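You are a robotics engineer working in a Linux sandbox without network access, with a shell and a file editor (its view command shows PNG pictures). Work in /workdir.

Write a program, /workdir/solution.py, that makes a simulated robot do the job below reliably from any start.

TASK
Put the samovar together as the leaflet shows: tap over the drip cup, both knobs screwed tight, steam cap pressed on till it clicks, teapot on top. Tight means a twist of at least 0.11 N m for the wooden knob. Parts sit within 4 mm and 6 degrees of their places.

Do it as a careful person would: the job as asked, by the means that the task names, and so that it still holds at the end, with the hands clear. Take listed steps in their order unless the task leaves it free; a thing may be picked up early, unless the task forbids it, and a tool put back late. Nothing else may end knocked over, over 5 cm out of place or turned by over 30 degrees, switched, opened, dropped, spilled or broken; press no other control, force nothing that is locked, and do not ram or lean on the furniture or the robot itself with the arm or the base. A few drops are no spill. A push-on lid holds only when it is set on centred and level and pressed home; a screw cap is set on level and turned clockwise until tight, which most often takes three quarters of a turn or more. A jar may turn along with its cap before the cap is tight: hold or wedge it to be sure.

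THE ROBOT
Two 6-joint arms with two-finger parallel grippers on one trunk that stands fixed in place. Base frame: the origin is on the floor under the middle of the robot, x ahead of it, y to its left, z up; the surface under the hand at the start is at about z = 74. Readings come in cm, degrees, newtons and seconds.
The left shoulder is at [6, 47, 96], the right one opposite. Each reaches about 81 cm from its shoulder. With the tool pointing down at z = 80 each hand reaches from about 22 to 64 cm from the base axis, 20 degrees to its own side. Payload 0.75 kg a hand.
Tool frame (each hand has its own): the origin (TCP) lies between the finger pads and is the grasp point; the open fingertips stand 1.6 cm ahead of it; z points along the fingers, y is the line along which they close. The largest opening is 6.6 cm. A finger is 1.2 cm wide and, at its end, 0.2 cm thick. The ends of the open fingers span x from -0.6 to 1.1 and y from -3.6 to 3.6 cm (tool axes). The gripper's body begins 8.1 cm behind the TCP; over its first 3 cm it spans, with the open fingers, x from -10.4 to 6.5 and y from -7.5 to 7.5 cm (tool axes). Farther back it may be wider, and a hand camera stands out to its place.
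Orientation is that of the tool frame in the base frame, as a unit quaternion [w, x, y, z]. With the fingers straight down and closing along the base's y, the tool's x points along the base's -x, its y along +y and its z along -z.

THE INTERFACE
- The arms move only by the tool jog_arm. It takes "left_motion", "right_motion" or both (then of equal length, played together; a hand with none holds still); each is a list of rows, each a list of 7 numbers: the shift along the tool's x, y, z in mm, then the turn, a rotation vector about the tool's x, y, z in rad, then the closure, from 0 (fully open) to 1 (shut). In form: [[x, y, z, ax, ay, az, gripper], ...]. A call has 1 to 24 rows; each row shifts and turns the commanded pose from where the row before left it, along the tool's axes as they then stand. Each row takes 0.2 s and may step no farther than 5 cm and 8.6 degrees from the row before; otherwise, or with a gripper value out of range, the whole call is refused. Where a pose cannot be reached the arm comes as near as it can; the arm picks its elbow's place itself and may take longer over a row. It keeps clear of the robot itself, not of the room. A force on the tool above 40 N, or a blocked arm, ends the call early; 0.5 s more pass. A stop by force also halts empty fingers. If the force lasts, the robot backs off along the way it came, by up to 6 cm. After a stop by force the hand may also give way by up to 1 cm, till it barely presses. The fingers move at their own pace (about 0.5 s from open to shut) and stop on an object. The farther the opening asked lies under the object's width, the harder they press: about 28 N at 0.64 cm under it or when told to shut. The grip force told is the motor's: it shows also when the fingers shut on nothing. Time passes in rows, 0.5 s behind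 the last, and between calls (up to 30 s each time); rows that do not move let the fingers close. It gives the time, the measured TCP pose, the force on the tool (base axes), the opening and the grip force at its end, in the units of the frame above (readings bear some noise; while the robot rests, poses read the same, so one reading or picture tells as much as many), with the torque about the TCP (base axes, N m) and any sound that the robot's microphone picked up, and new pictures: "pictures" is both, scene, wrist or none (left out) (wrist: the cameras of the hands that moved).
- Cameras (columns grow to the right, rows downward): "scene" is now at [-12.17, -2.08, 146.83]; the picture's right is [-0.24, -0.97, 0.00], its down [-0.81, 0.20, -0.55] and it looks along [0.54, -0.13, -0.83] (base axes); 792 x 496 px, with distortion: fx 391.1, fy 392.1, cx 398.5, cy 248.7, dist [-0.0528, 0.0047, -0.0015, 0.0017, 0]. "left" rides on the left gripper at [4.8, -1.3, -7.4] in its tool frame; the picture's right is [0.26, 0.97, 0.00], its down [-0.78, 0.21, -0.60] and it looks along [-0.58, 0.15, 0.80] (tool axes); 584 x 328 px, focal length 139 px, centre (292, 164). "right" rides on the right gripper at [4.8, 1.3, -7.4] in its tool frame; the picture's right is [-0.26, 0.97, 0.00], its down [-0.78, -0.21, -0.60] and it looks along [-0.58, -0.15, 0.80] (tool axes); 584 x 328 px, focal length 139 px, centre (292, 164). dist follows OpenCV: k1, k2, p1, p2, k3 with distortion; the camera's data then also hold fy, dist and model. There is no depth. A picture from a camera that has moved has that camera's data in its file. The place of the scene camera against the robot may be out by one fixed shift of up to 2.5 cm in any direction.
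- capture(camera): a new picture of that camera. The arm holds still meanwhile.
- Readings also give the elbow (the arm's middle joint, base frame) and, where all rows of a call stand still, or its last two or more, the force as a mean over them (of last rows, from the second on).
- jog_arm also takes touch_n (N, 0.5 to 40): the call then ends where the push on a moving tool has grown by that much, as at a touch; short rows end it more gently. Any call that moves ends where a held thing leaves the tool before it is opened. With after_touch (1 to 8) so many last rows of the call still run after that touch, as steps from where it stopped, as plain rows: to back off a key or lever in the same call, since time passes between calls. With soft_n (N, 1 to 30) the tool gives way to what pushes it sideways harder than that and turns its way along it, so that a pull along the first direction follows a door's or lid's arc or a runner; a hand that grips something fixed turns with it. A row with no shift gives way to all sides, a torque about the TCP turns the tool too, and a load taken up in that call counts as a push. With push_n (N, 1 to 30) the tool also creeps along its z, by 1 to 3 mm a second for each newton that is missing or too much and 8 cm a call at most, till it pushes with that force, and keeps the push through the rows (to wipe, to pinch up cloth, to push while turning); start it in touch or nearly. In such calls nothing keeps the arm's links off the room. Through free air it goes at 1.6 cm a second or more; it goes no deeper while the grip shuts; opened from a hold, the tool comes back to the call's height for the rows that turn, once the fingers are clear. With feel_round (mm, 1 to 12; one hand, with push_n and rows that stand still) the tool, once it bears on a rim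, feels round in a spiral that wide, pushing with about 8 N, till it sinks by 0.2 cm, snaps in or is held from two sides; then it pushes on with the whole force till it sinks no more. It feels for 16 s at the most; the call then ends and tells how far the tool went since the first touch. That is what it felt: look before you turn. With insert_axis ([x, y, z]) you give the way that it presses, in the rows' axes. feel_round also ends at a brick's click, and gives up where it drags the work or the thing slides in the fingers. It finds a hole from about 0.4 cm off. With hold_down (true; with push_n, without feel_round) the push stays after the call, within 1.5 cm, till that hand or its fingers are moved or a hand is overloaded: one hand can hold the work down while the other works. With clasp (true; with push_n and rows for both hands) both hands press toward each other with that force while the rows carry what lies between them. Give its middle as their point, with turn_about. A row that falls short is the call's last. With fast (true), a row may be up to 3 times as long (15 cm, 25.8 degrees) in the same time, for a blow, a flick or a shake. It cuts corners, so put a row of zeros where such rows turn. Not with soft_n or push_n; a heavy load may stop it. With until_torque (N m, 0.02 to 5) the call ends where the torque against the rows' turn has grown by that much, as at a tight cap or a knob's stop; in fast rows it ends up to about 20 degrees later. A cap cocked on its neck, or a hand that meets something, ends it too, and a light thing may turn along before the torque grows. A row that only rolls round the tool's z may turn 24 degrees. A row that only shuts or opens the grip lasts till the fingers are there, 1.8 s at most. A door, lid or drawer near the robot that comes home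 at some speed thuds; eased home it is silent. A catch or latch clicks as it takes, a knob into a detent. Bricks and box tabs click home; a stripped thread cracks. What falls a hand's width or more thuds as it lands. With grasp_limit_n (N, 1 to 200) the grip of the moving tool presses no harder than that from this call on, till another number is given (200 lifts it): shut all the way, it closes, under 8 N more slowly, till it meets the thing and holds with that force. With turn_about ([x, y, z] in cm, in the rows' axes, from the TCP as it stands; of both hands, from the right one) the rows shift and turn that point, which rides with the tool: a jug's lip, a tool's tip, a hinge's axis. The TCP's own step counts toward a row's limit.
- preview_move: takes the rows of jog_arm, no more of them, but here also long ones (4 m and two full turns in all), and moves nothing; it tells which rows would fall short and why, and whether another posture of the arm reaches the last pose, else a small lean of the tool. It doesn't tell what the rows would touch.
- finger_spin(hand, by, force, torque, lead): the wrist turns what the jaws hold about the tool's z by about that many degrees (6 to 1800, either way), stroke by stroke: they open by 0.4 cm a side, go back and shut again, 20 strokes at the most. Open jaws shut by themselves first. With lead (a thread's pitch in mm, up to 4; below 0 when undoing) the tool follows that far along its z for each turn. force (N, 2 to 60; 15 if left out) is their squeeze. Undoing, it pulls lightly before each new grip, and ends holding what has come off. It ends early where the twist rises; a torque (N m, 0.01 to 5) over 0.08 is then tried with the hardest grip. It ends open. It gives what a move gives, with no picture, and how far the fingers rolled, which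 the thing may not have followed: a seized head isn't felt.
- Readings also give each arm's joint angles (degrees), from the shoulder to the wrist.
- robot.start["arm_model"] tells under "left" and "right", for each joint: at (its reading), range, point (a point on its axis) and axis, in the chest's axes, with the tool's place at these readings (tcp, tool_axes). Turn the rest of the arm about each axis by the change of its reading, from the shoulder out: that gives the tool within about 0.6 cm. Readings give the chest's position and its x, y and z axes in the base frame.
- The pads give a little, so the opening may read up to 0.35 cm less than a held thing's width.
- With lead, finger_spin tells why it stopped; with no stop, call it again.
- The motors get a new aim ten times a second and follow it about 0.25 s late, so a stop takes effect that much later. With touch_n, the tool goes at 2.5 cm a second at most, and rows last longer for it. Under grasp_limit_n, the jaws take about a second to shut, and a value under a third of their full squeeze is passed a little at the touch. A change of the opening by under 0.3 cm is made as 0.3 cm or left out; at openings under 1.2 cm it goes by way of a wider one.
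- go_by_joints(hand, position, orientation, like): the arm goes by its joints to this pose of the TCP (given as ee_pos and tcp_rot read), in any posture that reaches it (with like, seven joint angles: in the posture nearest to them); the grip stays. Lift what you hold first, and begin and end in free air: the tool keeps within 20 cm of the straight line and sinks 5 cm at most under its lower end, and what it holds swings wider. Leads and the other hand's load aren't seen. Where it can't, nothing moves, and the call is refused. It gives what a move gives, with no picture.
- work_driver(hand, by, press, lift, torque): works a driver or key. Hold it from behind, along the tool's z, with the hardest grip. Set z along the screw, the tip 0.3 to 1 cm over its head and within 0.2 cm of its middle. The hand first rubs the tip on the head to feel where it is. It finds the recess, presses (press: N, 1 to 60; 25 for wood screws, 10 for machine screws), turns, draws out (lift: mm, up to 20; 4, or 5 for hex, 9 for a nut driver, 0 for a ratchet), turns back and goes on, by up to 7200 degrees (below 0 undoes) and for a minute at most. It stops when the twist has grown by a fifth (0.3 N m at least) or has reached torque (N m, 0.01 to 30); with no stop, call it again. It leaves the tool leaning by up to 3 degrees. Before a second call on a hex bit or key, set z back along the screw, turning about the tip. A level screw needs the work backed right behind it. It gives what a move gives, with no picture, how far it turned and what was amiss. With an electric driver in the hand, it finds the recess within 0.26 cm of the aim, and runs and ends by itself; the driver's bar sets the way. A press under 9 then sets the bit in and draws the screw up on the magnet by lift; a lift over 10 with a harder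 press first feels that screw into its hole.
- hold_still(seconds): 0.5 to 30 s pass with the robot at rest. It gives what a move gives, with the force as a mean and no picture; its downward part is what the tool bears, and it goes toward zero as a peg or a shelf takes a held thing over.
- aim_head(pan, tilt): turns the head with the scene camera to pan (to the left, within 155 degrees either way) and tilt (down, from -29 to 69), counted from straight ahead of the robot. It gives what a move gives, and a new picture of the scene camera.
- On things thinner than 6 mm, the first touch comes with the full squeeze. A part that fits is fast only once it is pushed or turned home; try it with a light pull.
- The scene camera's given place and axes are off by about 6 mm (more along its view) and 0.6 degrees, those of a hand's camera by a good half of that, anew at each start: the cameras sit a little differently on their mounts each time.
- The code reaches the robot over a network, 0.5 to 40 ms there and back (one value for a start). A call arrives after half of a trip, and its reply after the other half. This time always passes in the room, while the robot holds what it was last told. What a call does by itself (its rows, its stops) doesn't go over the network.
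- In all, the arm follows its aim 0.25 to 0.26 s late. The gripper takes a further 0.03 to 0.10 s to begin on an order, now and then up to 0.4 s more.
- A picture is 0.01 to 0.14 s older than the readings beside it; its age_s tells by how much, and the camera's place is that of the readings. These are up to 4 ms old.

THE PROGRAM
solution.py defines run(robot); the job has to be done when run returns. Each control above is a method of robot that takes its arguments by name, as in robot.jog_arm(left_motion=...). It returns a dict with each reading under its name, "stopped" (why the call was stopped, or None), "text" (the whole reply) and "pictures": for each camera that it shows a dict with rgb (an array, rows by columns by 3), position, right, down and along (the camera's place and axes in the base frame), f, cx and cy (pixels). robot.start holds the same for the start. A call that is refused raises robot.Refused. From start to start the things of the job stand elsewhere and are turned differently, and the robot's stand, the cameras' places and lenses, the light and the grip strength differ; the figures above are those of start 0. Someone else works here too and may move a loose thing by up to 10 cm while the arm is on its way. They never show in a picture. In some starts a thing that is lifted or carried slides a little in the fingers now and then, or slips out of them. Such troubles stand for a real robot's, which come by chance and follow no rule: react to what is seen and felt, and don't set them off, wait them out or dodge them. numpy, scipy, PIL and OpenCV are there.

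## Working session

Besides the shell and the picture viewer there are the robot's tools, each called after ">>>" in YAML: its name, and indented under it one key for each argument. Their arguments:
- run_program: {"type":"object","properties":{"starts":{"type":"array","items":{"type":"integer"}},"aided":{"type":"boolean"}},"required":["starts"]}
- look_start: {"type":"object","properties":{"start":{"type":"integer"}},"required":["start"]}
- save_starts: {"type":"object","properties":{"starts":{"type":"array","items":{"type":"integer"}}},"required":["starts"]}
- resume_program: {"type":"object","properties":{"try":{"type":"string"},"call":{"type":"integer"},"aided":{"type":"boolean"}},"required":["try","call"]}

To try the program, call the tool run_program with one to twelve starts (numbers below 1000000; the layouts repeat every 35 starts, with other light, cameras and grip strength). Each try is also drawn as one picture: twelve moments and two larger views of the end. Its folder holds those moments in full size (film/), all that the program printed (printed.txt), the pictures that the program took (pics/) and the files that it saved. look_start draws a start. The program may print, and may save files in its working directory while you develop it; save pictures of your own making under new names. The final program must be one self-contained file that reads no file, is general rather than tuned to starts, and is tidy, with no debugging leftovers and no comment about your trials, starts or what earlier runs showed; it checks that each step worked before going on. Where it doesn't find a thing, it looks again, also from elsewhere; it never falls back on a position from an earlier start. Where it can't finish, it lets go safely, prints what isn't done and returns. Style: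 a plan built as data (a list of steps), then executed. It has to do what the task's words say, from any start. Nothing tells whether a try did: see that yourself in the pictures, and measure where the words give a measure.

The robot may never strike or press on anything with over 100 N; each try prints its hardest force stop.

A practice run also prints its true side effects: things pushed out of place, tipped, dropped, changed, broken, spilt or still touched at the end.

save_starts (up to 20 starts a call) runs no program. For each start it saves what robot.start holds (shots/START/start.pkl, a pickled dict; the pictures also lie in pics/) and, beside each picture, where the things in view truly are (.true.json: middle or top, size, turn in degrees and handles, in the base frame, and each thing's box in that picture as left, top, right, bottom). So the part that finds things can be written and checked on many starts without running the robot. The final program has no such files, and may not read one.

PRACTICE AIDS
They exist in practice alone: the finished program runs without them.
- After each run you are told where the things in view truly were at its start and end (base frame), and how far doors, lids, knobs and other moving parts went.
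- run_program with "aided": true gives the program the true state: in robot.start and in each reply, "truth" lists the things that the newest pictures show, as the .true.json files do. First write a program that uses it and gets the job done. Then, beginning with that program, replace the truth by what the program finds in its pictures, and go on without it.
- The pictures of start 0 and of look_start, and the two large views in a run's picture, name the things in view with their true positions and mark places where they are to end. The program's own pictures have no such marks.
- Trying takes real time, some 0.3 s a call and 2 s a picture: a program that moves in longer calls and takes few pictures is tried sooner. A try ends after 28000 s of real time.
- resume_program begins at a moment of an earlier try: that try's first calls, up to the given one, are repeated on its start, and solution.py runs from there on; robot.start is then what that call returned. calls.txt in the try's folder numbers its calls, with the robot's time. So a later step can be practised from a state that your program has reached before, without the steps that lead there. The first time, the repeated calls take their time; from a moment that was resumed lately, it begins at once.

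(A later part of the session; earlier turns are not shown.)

```bash
cd /workdir/dev; cat src/60_belief.py src/70_arm.py src/75_grips.py src/78_plan.py
```

```text
# ---------------------------------------------------------------- belief

# An arm's flaws: lasting and passing joint errors (degrees), give under its own weight and
# under a newton of load, and errors of its mount and links.
FLAWS = np.r_[1, 1, 1, 1.8, 1.8, 2.2, .12, .12, .12, .2, .2, .2, .1, .1, .4, .015, .02, .08, .12, .12, .12, .15, .12, .12]
LASTING, PASSING, GIVE, BUILD = slice(0, 6), slice(6, 12), slice(12, 18), slice(18, 24)


class Belief:
    """A Kalman filter over the arms' flaws and the poses of things, each of which may ride on another."""

    def __init__(self):
        self.doubt = np.zeros((0, 0))
        self.slots, self.parents, self.offsets, self.joints = {}, {}, {}, {}
        self.flaws = {hand: np.zeros(len(FLAWS)) for hand in HANDS}
        self.loads = dict.fromkeys(HANDS, 0.)
        for hand in HANDS:
            self.reserve(hand, np.diag(FLAWS ** 2))

    def reserve(self, name, doubt):
        if name not in self.slots:
            self.slots[name] = slice(len(self.doubt), len(self.doubt) + len(doubt))
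            self.doubt = np.pad(self.doubt, (0, len(doubt)))
        slot = self.slots[name]
        self.doubt[slot] = self.doubt[:, slot] = 0
        self.doubt[slot, slot] = doubt

    def enter(self, name, offset, doubt, parent=None):
        self.reserve(name, doubt)
        self.parents[name], self.offsets[name] = parent, offset

    def swap(self, name, other):
        for table in (self.slots, self.parents, self.offsets):
            table[name], table[other] = table[other], table[name]

    def riders(self, name):
        """All that rides on a thing, and on that in turn."""
        return [rider for child, parent in self.parents.items() if parent == name for rider in [child, *self.riders(child)]]

    def loosen(self, name, doubt):
        """Allow for a move of a thing, whose covariance is given in base axes."""
        axes = np.kron(np.eye(2), self.pose(self.parents[name])[:3, :3])
        self.doubt[self.slots[name], self.slots[name]] += axes.T @ doubt @ axes

    def read(self, hand, joints):
        """Take new joint readings; the passing errors fade with the way gone."""
        way = abs(joints - self.joints.get(hand, joints))
        kept = np.exp(-(way + way.mean()) / 25)
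        rows = np.arange(len(self.doubt))[self.slots[hand]][PASSING]
        self.doubt[rows] *= kept[:, None]
        self.doubt[:, rows] *= kept
        self.doubt[rows, rows] += (1 - kept ** 2) * FLAWS[PASSING] ** 2
        self.flaws[hand][PASSING] *= kept
        self.joints[hand] = joints

    def tool(self, hand, joints):
        """The true pose of the tool at these readings, and its nudge for each flaw."""
        flaws = self.flaws[hand]
        frames = chain(hand, joints + flaws[LASTING] + flaws[PASSING])
        turns, lever = jacobian(frames), frames[-1][:3, 3] - SHOULDERS[hand]
        give = (turns * -turns[2] / [1, .3, .3, 1, .15, 1])[:, [1, 2, 4]]
        give = np.hstack([give, give * self.loads[hand]])
        build = np.zeros((6, 6))
        build[:3] = np.c_[np.eye(3), np.radians(np.cross(X, lever)), frames[1][:3, 2], frames[2][:3, 2]]
        build[3, 3] = np.radians(1)
        return nudge(frames[-1], give @ flaws[GIVE] + build @ flaws[BUILD]), np.hstack([turns, turns, give, build])

    def readings_for(self, hand, tool):
        """The joint readings at which the tool truly has this pose."""
        errors, wanted = self.flaws[hand][LASTING] + self.flaws[hand][PASSING], tool
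        for _ in range(3):
            joints = solve(hand, wanted) - errors
            wanted = nudge(chain(hand, joints + errors)[-1], between(self.tool(hand, joints)[0], tool))
        return joints

    def pose(self, name):
        if name is None:
            return np.eye(4)
        if name in HANDS:
            return self.tool(name, self.joints[name])[0]
        return self.pose(self.parents[name]) @ self.offsets[name]

    def slopes(self, name, origin):
        """How the state's errors move a thing, as a nudge about origin."""
        if name is None:
            return np.zeros((6, len(self.doubt)))
        if name in HANDS:
            out, (pose, own) = self.slopes(None, origin), self.tool(name, self.joints[name])
        else:
            parent = self.pose(self.parents[name])
            out, pose = self.slopes(self.parents[name], origin), parent @ self.offsets[name]
            own = np.kron(np.eye(2), parent[:3, :3])
        out[:, self.slots[name]] += np.vstack([own[:3] + np.cross(own[3:].T, origin - pose[:3, 3]).T, own[3:]])
        return out

    def relation(self, name, other):
        """The slopes of a thing's pose against another's, and its doubt."""
        origin = self.pose(name)[:3, 3]
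        slopes = self.slopes(name, origin) - self.slopes(other, origin)
        return slopes, slopes @ self.doubt @ slopes.T

    def turn_doubt(self, name, other):
        """By how many degrees a thing's heading against another's is in doubt."""
        return np.degrees(np.sqrt(self.relation(name, other)[1][5, 5]))

    def hang(self, name, parent):
        """Let a thing ride on another from now on."""
        frame, change = self.pose(parent), np.eye(len(self.doubt))
        change[self.slots[name]] = np.kron(np.eye(2), frame[:3, :3].T) @ self.relation(name, parent)[0]
        self.doubt = change @ self.doubt @ change.T
        self.offsets[name], self.parents[name] = inv(frame) @ self.pose(name), parent

    def learn(self, name, other, information, pull):
        """Take a measurement of a thing against another, as its information and that times the nudge found."""
        slopes, doubt = self.relation(name, other)
        gain = self.doubt @ slopes.T @ inv(np.eye(6) + information @ doubt)
        self.doubt = self.doubt - gain @ information @ slopes @ self.doubt
        self.doubt = (self.doubt + self.doubt.T) / 2
        change = gain @ pull
        for hand in HANDS:
            self.flaws[hand] += change[self.slots[hand]]
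        for thing, offset in self.offsets.items():
            self.offsets[thing] = nudge(offset, change[self.slots[thing]])

    def gauge(self, name, other, point, way, by, error):
        """Take it as known, within error, that a point of a thing lies farther along a way than believed."""
        slopes = np.r_[way, np.cross(point - self.pose(name)[:3, 3], way)] / error
        self.learn(name, other, np.outer(slopes, slopes), slopes * by / error)

    def align(self, name, other, pose, error):
        """Take it as known, within error (degrees), that a thing is turned about its own axis as in this pose."""
        information = one_way(0, 0, 0, pose[:3, 2] / np.radians(error))
        self.learn(name, other, information, information @ between(self.pose(name), pose))

    def pin(self, name, other, pose, doubt):
        """Take it as known, within doubt, that a thing has this pose while the other is where it is believed."""
        self.learn(name, other, inv(doubt), inv(doubt) @ between(self.pose(name), pose))
# ---------------------------------------------------------------- arm

SAG = np.array([0, -.1, -.5, -.1, .17, 0])  # degrees by which each joint rests off its aim
FRICTION = np.array([.15, .23, .3, .2, .15, .2])  # degrees by which it trails its aim
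SAG_PER_TORQUE = np.array([0, .19, .29, .5, .3, 0])
FRICTION_PER_TORQUE = np.array([0, .09, .02, 0, 0, 0])
HEAVY = 4.5  # N of load from which the arm goes slowly, and bears no more while it slides a thing
BEARING = 14.  # N of upward force that tell of a touch, whatever the friction
JUMP = np.array([.07, .1, .12, .16, .14, .12])  # scatter of the place where a joint sticks again


class Trouble(Exception):
    """Something went wrong that a new try may mend."""


class Arm:
    """Moves one arm, making up for the sag and the friction of its joints."""

    def __init__(self, hand, call, belief):
        self.hand, self.call, self.belief = hand, call, belief
        self.closure = self.load = self.upthrust = 0.
        self.lose_aim()

    @property
    def joints(self):
        return self.belief.joints[self.hand]

    @property
    def tool(self):
        return self.belief.pose(self.hand)

    def aims_for(self, wanted, ways=0):
        """The aims that bring the joints to these readings from the sides given, or hold them there."""
        strain = torques(self.hand, wanted, self.load)
        friction = np.diff(self.lags, axis=0)[0] / 2 + FRICTION_PER_TORQUE * abs(strain)
        return wanted - self.lags.mean(0) - SAG_PER_TORQUE * strain + ways * friction

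    def lose_aim(self):
        """After a stop the commanded pose is known only roughly, and the lags learnt on the way may be wrong."""
        self.aim, self.adrift = self.joints, True
        self.lags = np.array([SAG - FRICTION, SAG + FRICTION])

    def jump(self, joints):
        """Command these joints outright; only for free air."""
        tool = chain(self.hand, joints)[-1]
        self.call('go_by_joints', hand=self.hand, position=tool[:3, 3].tolist(),
                  orientation=np.roll(Rotation.from_matrix(tool[:3, :3]).as_quat(), 1).tolist(),
                  like=np.insert(joints * READING_SIGNS[self.hand], 2, 0).tolist())
        self.aim, self.adrift = joints, False

    def send(self, aims, **options):
        """Play one row for each set of joint aims, or several where that is too far for one."""
        aims = np.vstack([self.aim, np.clip(aims, *END_STOPS)])
        counts = 1 + (row_counts(self.hand, aims) / 1.2 * np.diff(aims, axis=0)[:, :5].any(1)).astype(int)
        aims = np.vstack([np.linspace(start, end, count + 1)[1:] for start, end, count in zip(aims, aims[1:], counts)])
        for piece in np.array_split(aims, np.ceil(len(aims) / 24)):
            tools = chain(self.hand, np.vstack([self.aim, piece]))[-1]
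            steps = inv(tools[:-1]) @ tools[1:]
            rows = np.c_[steps[:, :3, 3] * 10, Rotation.from_matrix(steps[:, :3, :3]).as_rotvec(), [self.closure] * len(steps)]
            reply = self.call('jog_arm', **{self.hand + '_motion': rows.tolist()}, **options)
            self.aim, self.upthrust = piece[-1], reply.get(self.hand + '_mean force', reply[self.hand + '_contact_force'])[2]
            if reply['stopped'] or 'out of reach' in reply['text']:
                self.lose_aim()
                raise Trouble(f"the {self.hand} arm was stopped: {reply['stopped'] or 'out of reach'}")
        return reply

    def follow(self, wanted, moving=None, free=True):
        """Pass through these joint readings, a row each. In free air the lags are learnt from the outcome."""
        steps = np.diff(np.vstack([self.joints, wanted]), axis=0)
        way = abs(steps).sum(0)
        ways = np.sign(steps) * (way > .1 if moving is None else moving)
        aims = self.aims_for(wanted, ways)
        self.send(np.vstack([aims, aims[-1]]))
        if free:
            miss = np.clip(self.joints - wanted[-1], -2, 2) * .7
            self.lags += miss * np.array([ways[-1] > 0, ways[-1] < 0]) + miss * (way > 3) * np.array([ways[-1] < 0, ways[-1] > 0])
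            band = np.clip(np.diff(self.lags, axis=0)[0] / 2, .3 * FRICTION, 2 * FRICTION + .3)
            self.lags = np.where(ways[-1] > 0, self.lags[0] + band, self.lags[1] - band) + np.array([-band, band])

    def travel(self, stretches):
        """Pass along rows of joint readings, easing in and out of each."""
        if self.adrift:
            self.jump(self.aim)
        for stretch in stretches:
            gone = np.r_[0, row_counts(self.hand, stretch).cumsum()]
            rows = int(gone[-1] * (3 if self.load > HEAVY else 1.5)) + 2
            pieces = rows // 24 + 1
            for piece in range(pieces):
                marks = gone[-1] * (piece + eased(min(rows // pieces + 1, 23))) / pieces
                self.follow(np.array([np.interp(marks, gone, angles) for angles in stretch.T]).T)

    def glide(self, tool, pace=.8, free=True):
        """Go straight to a true pose nearby, by about pace cm a row."""
        start, step = self.tool, between(self.tool, tool)
        rows = min(int(max(norm(step[:3]), 15 * norm(step[3:])) / pace) + 1, 23)
        wanted = np.array([self.belief.readings_for(self.hand, nudge(start, step * share)) for share in eased(rows)])
        if abs(np.diff(np.vstack([self.joints, wanted]), axis=0)).max() > 12:
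            raise Trouble('a straight move would swing the arm')
        self.follow(wanted, free=free)

    def settle(self, tool, point=(0, 0, 0), across=.08, up=.15, tries=12):
        """Inch on till a point of the tool's frame lies where this pose puts it, stirring few joints each time."""
        weights = 1 / np.r_[across, across, up, np.radians([.7] * 3)]
        for _ in range(tries):
            miss = between(self.tool @ shift(point), tool @ shift(point)) * weights
            if max(norm(miss[:2]), abs(miss[2]), norm(miss[3:])) < 1 or self.upthrust > BEARING:
                return
            slopes = self.belief.slopes(self.hand, (self.tool @ shift(point))[:3, 3])
            slopes = slopes[:, self.belief.slots[self.hand]][:, LASTING] * weights[:, None]
            choices = []
            for moving in np.array(list(itertools.product((0, 1), repeat=6))[1:]):
                used = slopes * moving
                change = np.linalg.solve(used.T @ used + .3 * np.eye(6), used.T @ miss)
                choices.append((norm(used @ change - miss) ** 2 + .5 * norm(used * JUMP) ** 2, change, moving))
            _, change, moving = min(choices, key=lambda choice: choice[0])
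            before = self.joints  #dev
            self.follow(self.joints[None] + change, moving)
            say('      inch', miss / weights * [1, 1, 1, 57, 57, 57], 'want', change, 'got', self.joints - before)  #dev

    def before_dip(self, tool, height):
        """The pose about so high over this one from which a dip leads to it."""
        slopes = jacobian(chain(self.hand, solve(self.hand, tool)))[:, 1]
        return nudge(tool, slopes * height / slopes[2])

    def dip(self, drop, resistance=6.):
        """Sink by the shoulder alone, which strays least. False: the hand met resistance (N), which ends the move."""
        start, aim = self.tool[2, 3], self.aims_for(self.joints, np.eye(6)[1])
        asked, forces, behind = 0., [], []
        while start - self.tool[2, 3] < drop:
            asked += .2
            self.send(np.array([self.lowered(aim, asked)] * 3))
            forces.append(self.upthrust)
            behind.append(asked - start + self.tool[2, 3])
            say(f'      dip {asked:.1f} {start - self.tool[2, 3]:.2f} F {forces[-1]}')  #dev
            if len(forces) > 2 and forces[-1] - np.median(forces[:-2]) > resistance and behind[-1] > behind[-3] + .2 or behind[-1] > 1.6:
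                return False
        return len(forces) < 3 or np.mean(forces[-2:]) - forces[0] < resistance

    def lowered(self, aim, drop):
        """These aims with the shoulder's changed so that the tool sinks by drop."""
        return aim - np.eye(6)[1] * drop / jacobian(chain(self.hand, self.joints))[2, 1]

    def roll(self, angle, others=None, **options):
        """Turn the last joint alone; where other aims are given for the rest, these are taken up with its first few degrees."""
        if others is not None:
            self.send(np.r_[others, np.clip(angle, self.aim[5] - 6, self.aim[5] + 6)][None])
        rows = int(np.ceil(abs(angle - self.aim[5]) / 23 - 1e-6))
        if rows:
            self.send(np.linspace(self.aim, np.r_[self.aim[:5], angle], rows + 1)[1:], **options)

    def bear(self, load, joints=None):
        """Change smoothly to bearing this load, where the arm is or at the given readings."""
        self.load = load
        aim = self.aims_for(self.joints if joints is None else joints)
        rows = min(int(norm((aim - self.aim) * JOINT_SWEEP) / .7) + 1, 22)
        self.send(np.vstack([np.linspace(self.aim, aim, rows + 1)[1:], aim, aim]))

    def set_fingers(self, opening, **options):
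        """Open or shut the fingers; returns the opening that they reach."""
        self.closure = float(np.clip(1 - opening / WIDEST, 0, 1))
        return self.send(np.array([self.aim] * 3), **options)[self.hand + '_width']


def row_counts(hand, joints):
    """How many rows it takes at a good pace from each set of joint angles to the next."""
    steps = strides(chain(hand, joints)[-1])
    return np.maximum(norm(steps[:, :3], axis=1) / 3.6, norm(steps[:, 3:], axis=1) / .1)


def eased(count):
    shares = np.arange(1, count + 1) / count
    return shares * shares * (3 - 2 * shares)
# ---------------------------------------------------------------- grips

Grips = namedtuple('Grips', 'tools width opening rise load drawback')
ANY_TURN, ONE_WAY, UPRIGHT = tuple(range(0, 360, 15)), (0,), shift(0, 0, TABLE)
FLATS = ANY_TURN[1::2]  # the round parts have twelve sides, and keep their turn only in a grip on two of these
NO_LIFTING = 99.  # the load of a grip that serves only to slide or turn a part
# turns: those that leave the part as it was; rests: the ways in which it may be laid out; falls: those in which it may land
Part = namedtuple('Part', 'shape tone turns grips rests falls', defaults=[[UPRIGHT], []])


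def grips(shape, places, width, opening, azimuths=ONE_WAY, tilts=(0, 10, 20, 30, 40, 48, 54), load=0., pad=PAD, drawback=0., headroom=3.5):
    """Tool poses in a part's frame that put the pads on both sides of a place, along its y, and clear the part."""
    tilts = sorted({sign * tilt for tilt in tilts for sign in (1, -1)})
    tools = np.array([turn(Z, azimuth) @ place @ turn(Y, tilt) @ DOWN @ shift(-pad)
                      for place in places for azimuth in azimuths for tilt in tilts])
    balls = hand_balls(opening)
    tools = tools[clearance(apply(tools, balls[:, :3]), balls[:, 3], [(shape, np.eye(4))], False) > .02]
    return Grips(tools, width, opening, shape.height - places[0][2, 3] + headroom, load, drawback)


def across(shape, z, width, opening, **options):
    return grips(shape, [shift(0, 0, z)], width, opening, **options)


def on_wall(shape, radius, z, width, opening, **options):
    return grips(shape, [shift(0, radius, z), shift(0, -radius, z)], width, opening, **options)


def lying(height, axis, tilt):
    return shift(0, 0, TABLE + height) @ turn(axis, tilt)


ALL_ROUND = (0, 15, 35, 45, 55, 70, 90, 110, 125, 135, 143)
KNOB_PART = Part(KNOB, 'brown', ANY_TURN, [
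    across(KNOB, 2.3, 2.5, 4.4, tilts=ALL_ROUND, pad=PAD * Z),
    grips(KNOB, [shift(0, 0, 1.8) @ turn(X, side) for side in (90, -90)], 3.6, 5.4, tilts=(0,), pad=.9 * Z)],
    rests=[UPRIGHT, lying(1.26, Y, 92)])
KEY_PART = Part(KEY, 'brass', (0, 180), [
    across(KEY, 4.6, .54, 2.8, tilts=(0, 10, 20, 30, 40, 48, 54, 75)),
    across(KEY, 4.5, 3.2, 5., azimuths=(90,), tilts=(48, 54, 100), pad=np.array([.3, 0, 1.25]), drawback=4.)],
    falls=[lying(1.35, X, 99.5), lying(.44, Y, 75)])
CAP_PART = Part(CAP, 'brass', ANY_TURN, [across(CAP, 1.2, 1.9, 3.8, tilts=(0, 10, 20, 30, 40, 48, 54, 70, 90, 110, 135))],
                falls=[lying(.94, Y, 89), lying(1.79, Y, 135.5)])
PARTS = {
    'leaflet': Part(LEAFLET, 'white', ONE_WAY, []),
    'urn': Part(URN, 'brass', ONE_WAY, [across(URN, 15.8, 4.8, WIDEST, azimuths=FLATS, load=6.8),
                                        across(URN, 17.2, 4.8, WIDEST, azimuths=FLATS, tilts=(0, 15, 30), load=NO_LIFTING)]),
    'foot': Part(FOOT, 'brass', ONE_WAY, [on_wall(FOOT, 3.9, 5.1, .6, 2.6, azimuths=FLATS, load=3.),
                                          on_wall(FOOT, 3.9, 5.8, .6, 2.6, azimuths=FLATS, load=3., drawback=2.)]),
    'ring lid': Part(LID, 'brass', ONE_WAY, [across(LID, 2.25, 5.8, WIDEST, azimuths=FLATS, load=2., headroom=5.)]),
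    'teapot': Part(TEAPOT, 'white', ONE_WAY, [across(TEAPOT, 7.8, 5.45, WIDEST, azimuths=FLATS, load=1.5)]),
    'crown': Part(CROWN, 'brass', ANY_TURN, [on_wall(CROWN, 4.15, 4.3, .25, 2., load=.8)]),
    'key block': Part(BLOCK, 'wood', (0, 180), []),
    'grate': Part(GRATE, 'black', ANY_TURN, [across(GRATE, 1.7, 1.2, 3., load=.8)]),
    'teapot lid': Part(TEAPOT_LID, 'white', ANY_TURN, [across(TEAPOT_LID, 2.5, 1.56, 3.4)]),
    'ash pan': Part(PAN, 'steel', ANY_TURN, [across(PAN, 1.4, 1.1, 2.4, tilts=(0, 8, 16)), across(PAN, 1.3, 5.2, WIDEST)]),
    'tap key': KEY_PART,
    'first knob': KNOB_PART,
    'second knob': KNOB_PART,
    'steam cap': CAP_PART,
}
# ---------------------------------------------------------------- the plan
# Each step: a part, what it goes onto, its seat there, how deep it sinks from the first touch
# to the seat, how it is left there, and the parts that this may shift, which are checked again afterwards.

Step = namedtuple('Step', 'part onto seat depth finish disturbs', defaults=[()])
BODY = ('urn', 'tap key', 'ring lid')

PLAN = [
    Step('foot', None, (0, 0, 0), 0., 'slide'),
    Step('ash pan', 'foot', (0, 0, 2.2), 4., 'rest'),
    Step('grate', 'foot', (0, 0, 4.4), 1.8, 'rest'),
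    Step('urn', 'foot', (0, 0, 5.4), .8, 'rest'),
    Step('tap key', 'urn', (*SOCKET, 4.15), 2.35, 'drop'),
    Step('ring lid', 'urn', (0, 0, 12.4), 5., 'rest', BODY),
    Step('first knob', 'ring lid', (*STUDS[0], 1.), .8, 'screw', BODY),
    Step('second knob', 'ring lid', (*STUDS[1], 1.), .8, 'screw', BODY),
    Step('steam cap', 'ring lid', (*NIPPLE, 1.), .85, 'press', BODY),
    Step('crown', 'ring lid', (0, 0, 3.4), 2., 'rest'),
    Step('teapot', 'crown', (0, 0, 3.19), 1.3, 'centre'),
    Step('teapot lid', 'teapot', (0, 0, 7.3), .6, 'rest', ('teapot',)),
]
STEPS = {step.part: step for step in PLAN}
```

```bash
cd /workdir/dev; cat src/80_rig.py src/82_survey.py
```

```text
# ---------------------------------------------------------------- rig

PARKED = {hand: solve(hand, shift(26, SHOULDERS[hand][1], 109) @ DOWN) for hand in HANDS}
MODEL_ERROR = spread(.035, .05, .3, .3)
SLIPPED, PUSHED = spread(.6, .6, 6, 6), spread(2, .03, .2, 8)
SHOWN, FAINT = .45, .35  # the shares of its marks from which a part counts as seen, at once or where no other pose fits better
SMALL = 4.  # the radius under which a picture tells little of a part in the hand or on its seat


class Rig:
    """The robot's arms and cameras, and what they have shown so far."""

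    def __init__(self, robot):
        self.robot, self.belief, self.reply = robot, Belief(), robot.start
        self.known, self.fastened, self.twins, self.handled, self.snaps = [], [], {}, set(), 0
        for hand in HANDS:
            self.belief.read(hand, read_joints(robot.start, hand))
            mount = inv(read_pose(robot.start, hand)) @ Picture(robot.start['pictures'][hand]).pose
            self.belief.enter(hand + ' camera', mount, spread(.3, .35, .25, .25), hand)
        self.arms = {hand: Arm(hand, self.call, self.belief) for hand in HANDS}

    def call(self, control, **arguments):
        try:
            self.reply = getattr(self.robot, control)(**arguments)
        except self.robot.Refused as refusal:
            raise Trouble(f'a move was refused: {refusal}') from None
        self.snaps += any(sound in (self.reply.get('heard') or '') for sound in ('snap', 'click'))
        for hand in HANDS:
            self.belief.read(hand, read_joints(self.reply, hand))
        record(self, control, arguments)  #dev
        return self.reply

    def enter(self, name, offset, doubt, parent=None):
        self.belief.enter(name, offset, doubt, parent)
        self.known = [other for other in PARTS if other in self.known or other == name]

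    def things(self, without=()):
        return [(PARTS[name].shape, self.belief.pose(name)) for name in self.known if name not in without]

    def play(self, name, slide, swing):
        """The covariance of a held part's slip between the pads, by so many cm and degrees."""
        pads = self.belief.pose(self.belief.parents[name]) @ shift(PAD)
        x, y, z = pads[:3, :3].T
        swinging = one_way(np.cross(y, self.belief.pose(name)[:3, 3] - pads[:3, 3]), y) * np.radians(swing) ** 2
        return one_way(x * slide, 0, 0, 0) + one_way(z * slide, 0, 0, 0) + swinging

    def picture(self, source):
        """A new picture of the scene camera or of a hand's, with the robot itself masked."""
        shot = self.robot.capture(camera=source)
        record_shot(self, shot)  #dev
        picture = Picture(shot['pictures'][source], self.belief.pose(source + ' camera'))
        picture.camera = source + ' camera'
        if source in HANDS:
            for hull, side in itertools.product(FINGER_HULLS, (1, -1)):
                corners = apply(self.arms[source].tool, (np.array(hull) + Y * self.reply[source + '_width'] / 2) * [1, side, 1])
                cv2.fillConvexPoly(picture.free, cv2.convexHull(np.clip(picture.project(corners), -3e3, 3e3).astype(np.int32)), 0)
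            picture.free = cv2.erode(picture.free, np.ones((5, 5)))
            picture.free[285:] = 0
        hide_platform(picture)
        balls = [ball for hand in HANDS if hand != source for ball in zip(*arm_balls(hand, self.arms[hand].joints, hand_balls(WIDEST)))]
        return covered(picture, [(Shape(0, [], [(0, 0, radius, -radius, radius)]), shift(middle)) for middle, radius in balls])

    def calibrate(self, hand, data):
        """Learn where a hand's camera sits from a picture of its open fingers."""
        picture = Picture(data)
        picture.camera = hand + ' camera'
        self.spot(picture, hand, finger_shape(hand), needed=.6)

    def spot(self, picture, name, shape, starts=None, needed=SHOWN, slack=np.zeros((6, 6))):
        """Fit a thing from the best of starts, or near where it is believed; slack is the covariance of an unnoticed move.

        Returns the share of its marks that show, and learns from the fit if that is over needed. None: it is out of view.
        """
        picture.pose, prior = self.belief.pose(picture.camera), self.belief.pose(name)
        screens = self.things([name])
        count = len(placed_marks(picture, shape, prior, screens)[0])
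        if count < 18:
            return None
        doubt = self.belief.relation(name, picture.camera)[1]
        loose = 3 * (doubt + slack) + 4 * MODEL_ERROR
        fits = [refine(picture, shape, start, prior, loose, screens)
                for start in starts or likely_poses(picture, shape, prior, doubt + slack, screens)]
        pose, information, share, seen = max(fits, key=lambda fit: fit[2] * min(fit[3], count))
        error = MODEL_ERROR + one_way((prior - picture.pose)[:3, 3] * (.003 + .025 / shape.radius), 0, 0, 0)
        if shape is KEY:
            error = error + spin(prior, 5)
        if shape in (URN, LID, TEAPOT) and seen:
            looks, screens, turned, plain = self.find_turn(picture, name, pose, loose)
            angle = turn_from(prior, turned)
            jumped = abs(angle) > 1.5 + 2.5 * np.degrees(np.sqrt(doubt[5, 5]))
            if not plain or jumped and not fits_better(picture, looks, turned, turned @ turn(Z, -angle), screens):
                if plain: say('    JUMP REFUSED', name, angle)  #dev
                turned, error = pose, error + spin(prior, 50)
            elif jumped:
                slack = slack + spin(prior, angle)
                loose = 3 * (doubt + slack) + 4 * MODEL_ERROR
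            say('    turn', name, plain, f'{turn_from(prior, turned):.1f}')  #dev
            pose, information, share, seen = refine(picture, looks, turned, prior, loose, screens, ROUNDS[2:])
        step = between(prior, pose)
        surprise = step @ inv(loose) @ step
        trace_spot(self, picture, picture.camera, name, shape, screens, pose, step, share, seen, count, surprise, share > needed and seen > .6 * count and surprise < 12)  #dev
        if seen < .6 * count or surprise > 12:
            return 0.
        if share > needed:
            blur = inv(np.eye(6) + information @ error)
            if slack.any():
                self.belief.loosen(name, slack)
            self.belief.learn(name, picture.camera, blur @ information, blur @ (information + inv(loose)) @ step)
        return share

    def find_turn(self, picture, name, pose, doubt):
        """For a nearly round part: the shape to fit, what may hide it, its pose as best turned, and whether plainly so."""
        shape = PARTS[name].shape
        if shape is not LID:
            return shape, self.things([name]), *best_fitted_turn(picture, shape, pose, self.things([name]))
        knobs = [knob for knob in self.fastened if STEPS[knob].finish == 'screw']
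        studs, screens = [STEPS[knob].seat[:2] for knob in knobs], self.things([name, *knobs])
        turned, plain = best_turn(picture, lid_pins(studs), pose, np.clip(80 * np.sqrt(doubt[5, 5]), 16, 50), screens)
        if plain:
            return lid_pins(studs, LID_RINGS.edges), screens, turned, True
        return LID_RINGS, self.things([name]), pose, False

    def weigh_twin(self, picture, name):
        """Gather evidence on whether a part on the table stands as believed or the other way round."""
        shape, pose = PARTS[name].shape, self.belief.pose(name)
        picture.pose, poses = self.belief.pose(picture.camera), [pose, swung(shape, pose, 180)]
        if shape is LID:
            poses[1] = best_turn(picture, lid_pins(), poses[1], 165, self.things([name]))[0]
        fits = [refine(picture, shape, start, start, spread(.5, .1, 1, 3), self.things([name]))[2:] for start in poses]
        if max(share for share, _ in fits) > .45:
            self.twins[name] += evidence(*fits[0]) - evidence(*fits[1])
            say('    twin', name, self.twins[name])  #dev
        if self.twins[name] < 0:
            self.belief.enter(name, poses[1], spread(.5, .03, .2, 4))
            self.twins[name] *= -1
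        if self.twins[name] > 40:
            del self.twins[name]

    def find(self, picture, name, middle=(50, 0), span=66):
        """Search a picture for a part on the table, and take it up into the belief."""
        part, picture.pose = PARTS[name], self.belief.pose(picture.camera)
        self.known = [other for other in self.known if other != name]
        say('   find', name)  #dev
        rests = part.rests + part.falls * (name in self.handled)
        found = locate(covered(picture, self.things([name, *self.belief.riders(name)])), tones(picture), part, rests, middle, span)
        if found:
            fitted, resting = found
            faceless = part.turns == ANY_TURN and lean(resting) < 45
            self.enter(name, resting, spread(2, .03, .2, .1 if faceless else 8))
            self.spot(picture, name, part.shape, [fitted], needed=.3)
            if part.turns == ONE_WAY or lean(resting) > 45:
                self.twins[name] = 0.
                self.weigh_twin(picture, name)
        return bool(found)

    def gone(self, picture, name, share):
        """Whether a part on the table is plainly not where it was believed."""
        shape, pose, others = PARTS[name].shape, self.belief.pose(name), self.things([name])
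        if shape is FOOT and share < .1 and 'urn' not in self.belief.riders(name):
            if len(placed_marks(picture, shape, pose, others)[0]) > 60:
                return True
        return share <= SHOWN and vanished(covered(picture, others), tones(picture), shape, pose)

    def study(self, picture):
        """Learn from all parts in a picture; tells for each the share of its marks that show where it was believed."""
        eye, zoom = picture.pose[:3, 3], picture.focal[0] / 139
        reach = {name: norm(self.belief.pose(name)[:3, 3] - eye) / zoom for name in self.known}
        order = sorted(self.known, key=lambda name: reach[name] / PARTS[name].shape.radius ** .5)
        shares = {name: self.spot(picture, name, PARTS[name].shape) for name in order if reach[name] < 25 + 5 * PARTS[name].shape.radius}
        for name, share in shares.items():
            if share is None or self.belief.parents[name]:
                continue
            if self.gone(picture, name, share):
                say('VANISHED', name)  #dev
                shares[name] = float(self.find(picture, name, self.belief.pose(name)[:2, 3], 14))
            elif name in self.twins:
                self.weigh_twin(picture, name)
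        return shares

    def look(self, source, name=None):
        """Learn from a new picture; tells whether the named part shows where it was believed or nearby. None: it is out of view."""
        picture = self.picture(source)
        share = self.study(picture).get(name)
        if share is None:
            return None
        if share > SHOWN or name not in self.known:
            return bool(share > SHOWN)
        shape, parent = PARTS[name].shape, self.belief.parents[name]
        if parent in HANDS:
            moved = self.spot_slipped(picture, name, share)
        elif parent and shape.radius < SMALL and share > FAINT:
            return True
        else:
            moved = (self.spot(picture, name, shape, needed=.55, slack=SLIPPED if parent else PUSHED) or 0) > .55
        if moved or (shape.radius > SMALL or not parent) and (self.spot(picture, name, shape, needed=FAINT) or 0) > FAINT:
            return True
        return not parent and self.find(picture, name, self.belief.pose(name)[:2, 3], 14)

    def spot_slipped(self, picture, name, share):
        """Whether a held part shows better than by this share once it is taken to have slid or swung between the pads."""
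        shape, pose, pads = PARTS[name].shape, self.belief.pose(name), self.belief.pose(self.belief.parents[name]) @ shift(PAD)
        slides = np.array([shift(x, 0, z) for x, z in itertools.product((-.5, 0, .5), repeat=2)])
        guesses, needed = [(shape, slides, .4, 2)], .58
        if shape is CAP:
            guesses += [(CAP_BEFORE_BRASS, slides[[4]], .1, 1), (CAP_BEFORE_BRASS, slides, .4, 2)]
        if shape.radius > SMALL:
            guesses, needed = [(shape, np.vstack([slides, turn(Y, range(-32, 33, 4))]), .4, 16)], max(share + .08, .4)
        return any((self.spot(picture, name, looks, list(pads @ slips @ inv(pads) @ pose), needed, self.play(name, slide, swing)) or 0) > needed
                   for looks, slips, slide, swing in guesses)

    def watch(self, hand, name, creep):
        """Look at a held part, which may have crept by about so much in the fingers. False: a big one does not show."""
        self.belief.loosen(name, self.play(name, creep, 10 * creep))
        return self.look(hand, name) is not False or PARTS[name].shape.radius < SMALL or bool(self.look('scene', name))
# ---------------------------------------------------------------- survey

# Places of the tool, pointing down, and the headings in which the left hand looks from them; the right one
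# takes their mirror images. The second lot serves only while a part is missing.
VANTAGES = [[(31, 22, 100, -90), (40, 32, 101, 0)], [(32, 16, 100, 90), (50, 22, 102, -100), (44, 20, 102, 120), (28, 4, 101, 0)]]
RESTING_ARM = Shape(50, [], [(0, 0, 17, 0, 50)])


class Surveyor(Rig):
    """Moves the arms through free air, and finds the parts and the table's edges."""

    def __init__(self, robot):
        super().__init__(robot)
        self.table, self.last_seats = np.zeros((0, 2)), {}

    def missing(self):
        return [name for name in PARTS if name not in self.known and name != 'leaflet']

    def need_all(self):
        """Insist that no part is missing, for the hand might run into it."""
        if self.missing():
            raise Trouble('not in sight: ' + ', '.join(self.missing()))

    def park(self, hand):
        if abs(self.arms[hand].joints - PARKED[hand]).max() > 5:
            self.go_alone(hand, PARKED[hand])

    def overlook(self, name=None):
        """Look with the head, with both arms out of its view."""
        for hand in HANDS:
            self.park(hand)
        return self.look('scene', name)

    def go(self, hand, joints):
        """Bring an arm to these readings on a clear path, with the other arm parked."""
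        other = HANDS[hand == 'left']
        self.park(other)
        self.go_alone(hand, joints, [(RESTING_ARM, shift(20, SHOULDERS[other][1], 100))])

    def go_alone(self, hand, joints, extra=()):
        arm, balls, errors = self.arms[hand], hand_balls(self.reply[hand + '_width']), self.belief.flaws[hand][LASTING]
        held = [name for name in self.belief.riders(hand) if name in self.known]
        for name in held:
            own = shape_balls(PARTS[name].shape)
            balls = np.vstack([balls, np.c_[apply(inv(arm.tool) @ self.belief.pose(name), own[:, :3]), own[:, 3]]])
        route = Route(hand, arm.joints + errors, joints + errors, balls, arm.load, self.things(held) + list(extra))
        way = held and route.safe_way(lambda tools: self.risk(held[0], tools)) or route.short_way()
        if not way:
            raise Trouble(f'no clear path for the {hand} arm')
        arm.travel([stretch - errors for stretch in way])

    def table_margins(self, points):
        """How far inside the table's edges, and ahead of the platform, each set of points lies."""
        margins = points[..., 0].min(-1) - PLATFORM_FRONT
        for corner, (x, y) in zip(self.table, unit(np.roll(self.table, -1, 0) - self.table)):
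            margins = np.minimum(margins, (points @ [-y, x, 0]).min(-1) - corner @ [-y, x])
        return margins

    def risk(self, name, tools):
        """How bad a fall of the held part would be from each tool pose: from high up, near the table's edge, onto something."""
        shape, places = PARTS[name].shape, (tools @ self.belief.offsets[name])[..., None, :3, 3]
        heights = (places[..., 0, 2] - TABLE).clip(0)
        onto_things = clearance(places * [1, 1, 0] + Z * (TABLE + 2), np.array([min(shape.radius, 8)]), self.things([name]), False) < 1
        return 1 + heights / 4 + 8 * np.exp(-self.table_margins(places).clip(-5) / (4 + heights / 3)) + 2 * onto_things

    def wake(self):
        """Bring the arms out of the head's view, and turn it to the table."""
        for hand in HANDS:
            self.calibrate(hand, self.robot.start['pictures'][hand])
            self.arms[hand].jump(PARKED[hand])
        head = Picture(self.call('aim_head', pan=0, tilt=50)['pictures']['scene'])
        self.belief.enter('scene camera', head.pose, spread(1.3, 1.3, .6, .6))

    def note_leaflet(self, picture):
        picture.pose = self.belief.pose(picture.camera)
        pose = locate_leaflet(picture, tones(picture))
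        if pose is not None:
            self.enter('leaflet', pose, spread(1, .1, .1, 2))

    def note_table(self, picture, reach):
        picture.pose = self.belief.pose(picture.camera)
        points = np.vstack([self.table, table_points(picture, tones(picture), reach)])
        self.table = cv2.convexHull(points.astype(np.float32))[:, 0].astype(float)

    def scan(self, picture):
        self.study(picture)
        for name in self.missing():
            self.find(picture, name)

    def survey(self):
        """Look with the head, then with the hands, till every part is found; one that was left on its seat may still be there."""
        first = not len(self.table)
        for hand in HANDS:
            self.park(hand)
        pictures = [self.picture('scene')]
        if first:
            self.note_leaflet(pictures[0])
        self.scan(pictures[0])
        for places, hand in itertools.product(VANTAGES, HANDS):
            side = np.sign(SHOULDERS[hand][1])
            for x, y, z, yaw in places:
                joints = solve(hand, shift(x, y * side, z) @ turn(Z, yaw * side) @ DOWN)
                wanted = self.missing() or first and places is VANTAGES[0]
                if wanted and clearance(*arm_balls(hand, joints, hand_balls(WIDEST)), self.things()) > 3:
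                    self.go(hand, joints)
                    pictures.append(self.picture(hand))
                    self.scan(pictures[-1])
                    self.note_table(pictures[-1], 1.7)
        if first:
            self.note_leaflet(pictures[0])
            self.note_table(pictures[0], 2.1)
        for name in self.missing():
            if name in self.last_seats:
                print(f'The {name} shows nowhere else, so it is taken to be on its seat.')
                self.enter(name, self.last_seats[name], spread(.6, .05, 1, 6), STEPS[name].onto)
        self.need_all()
```

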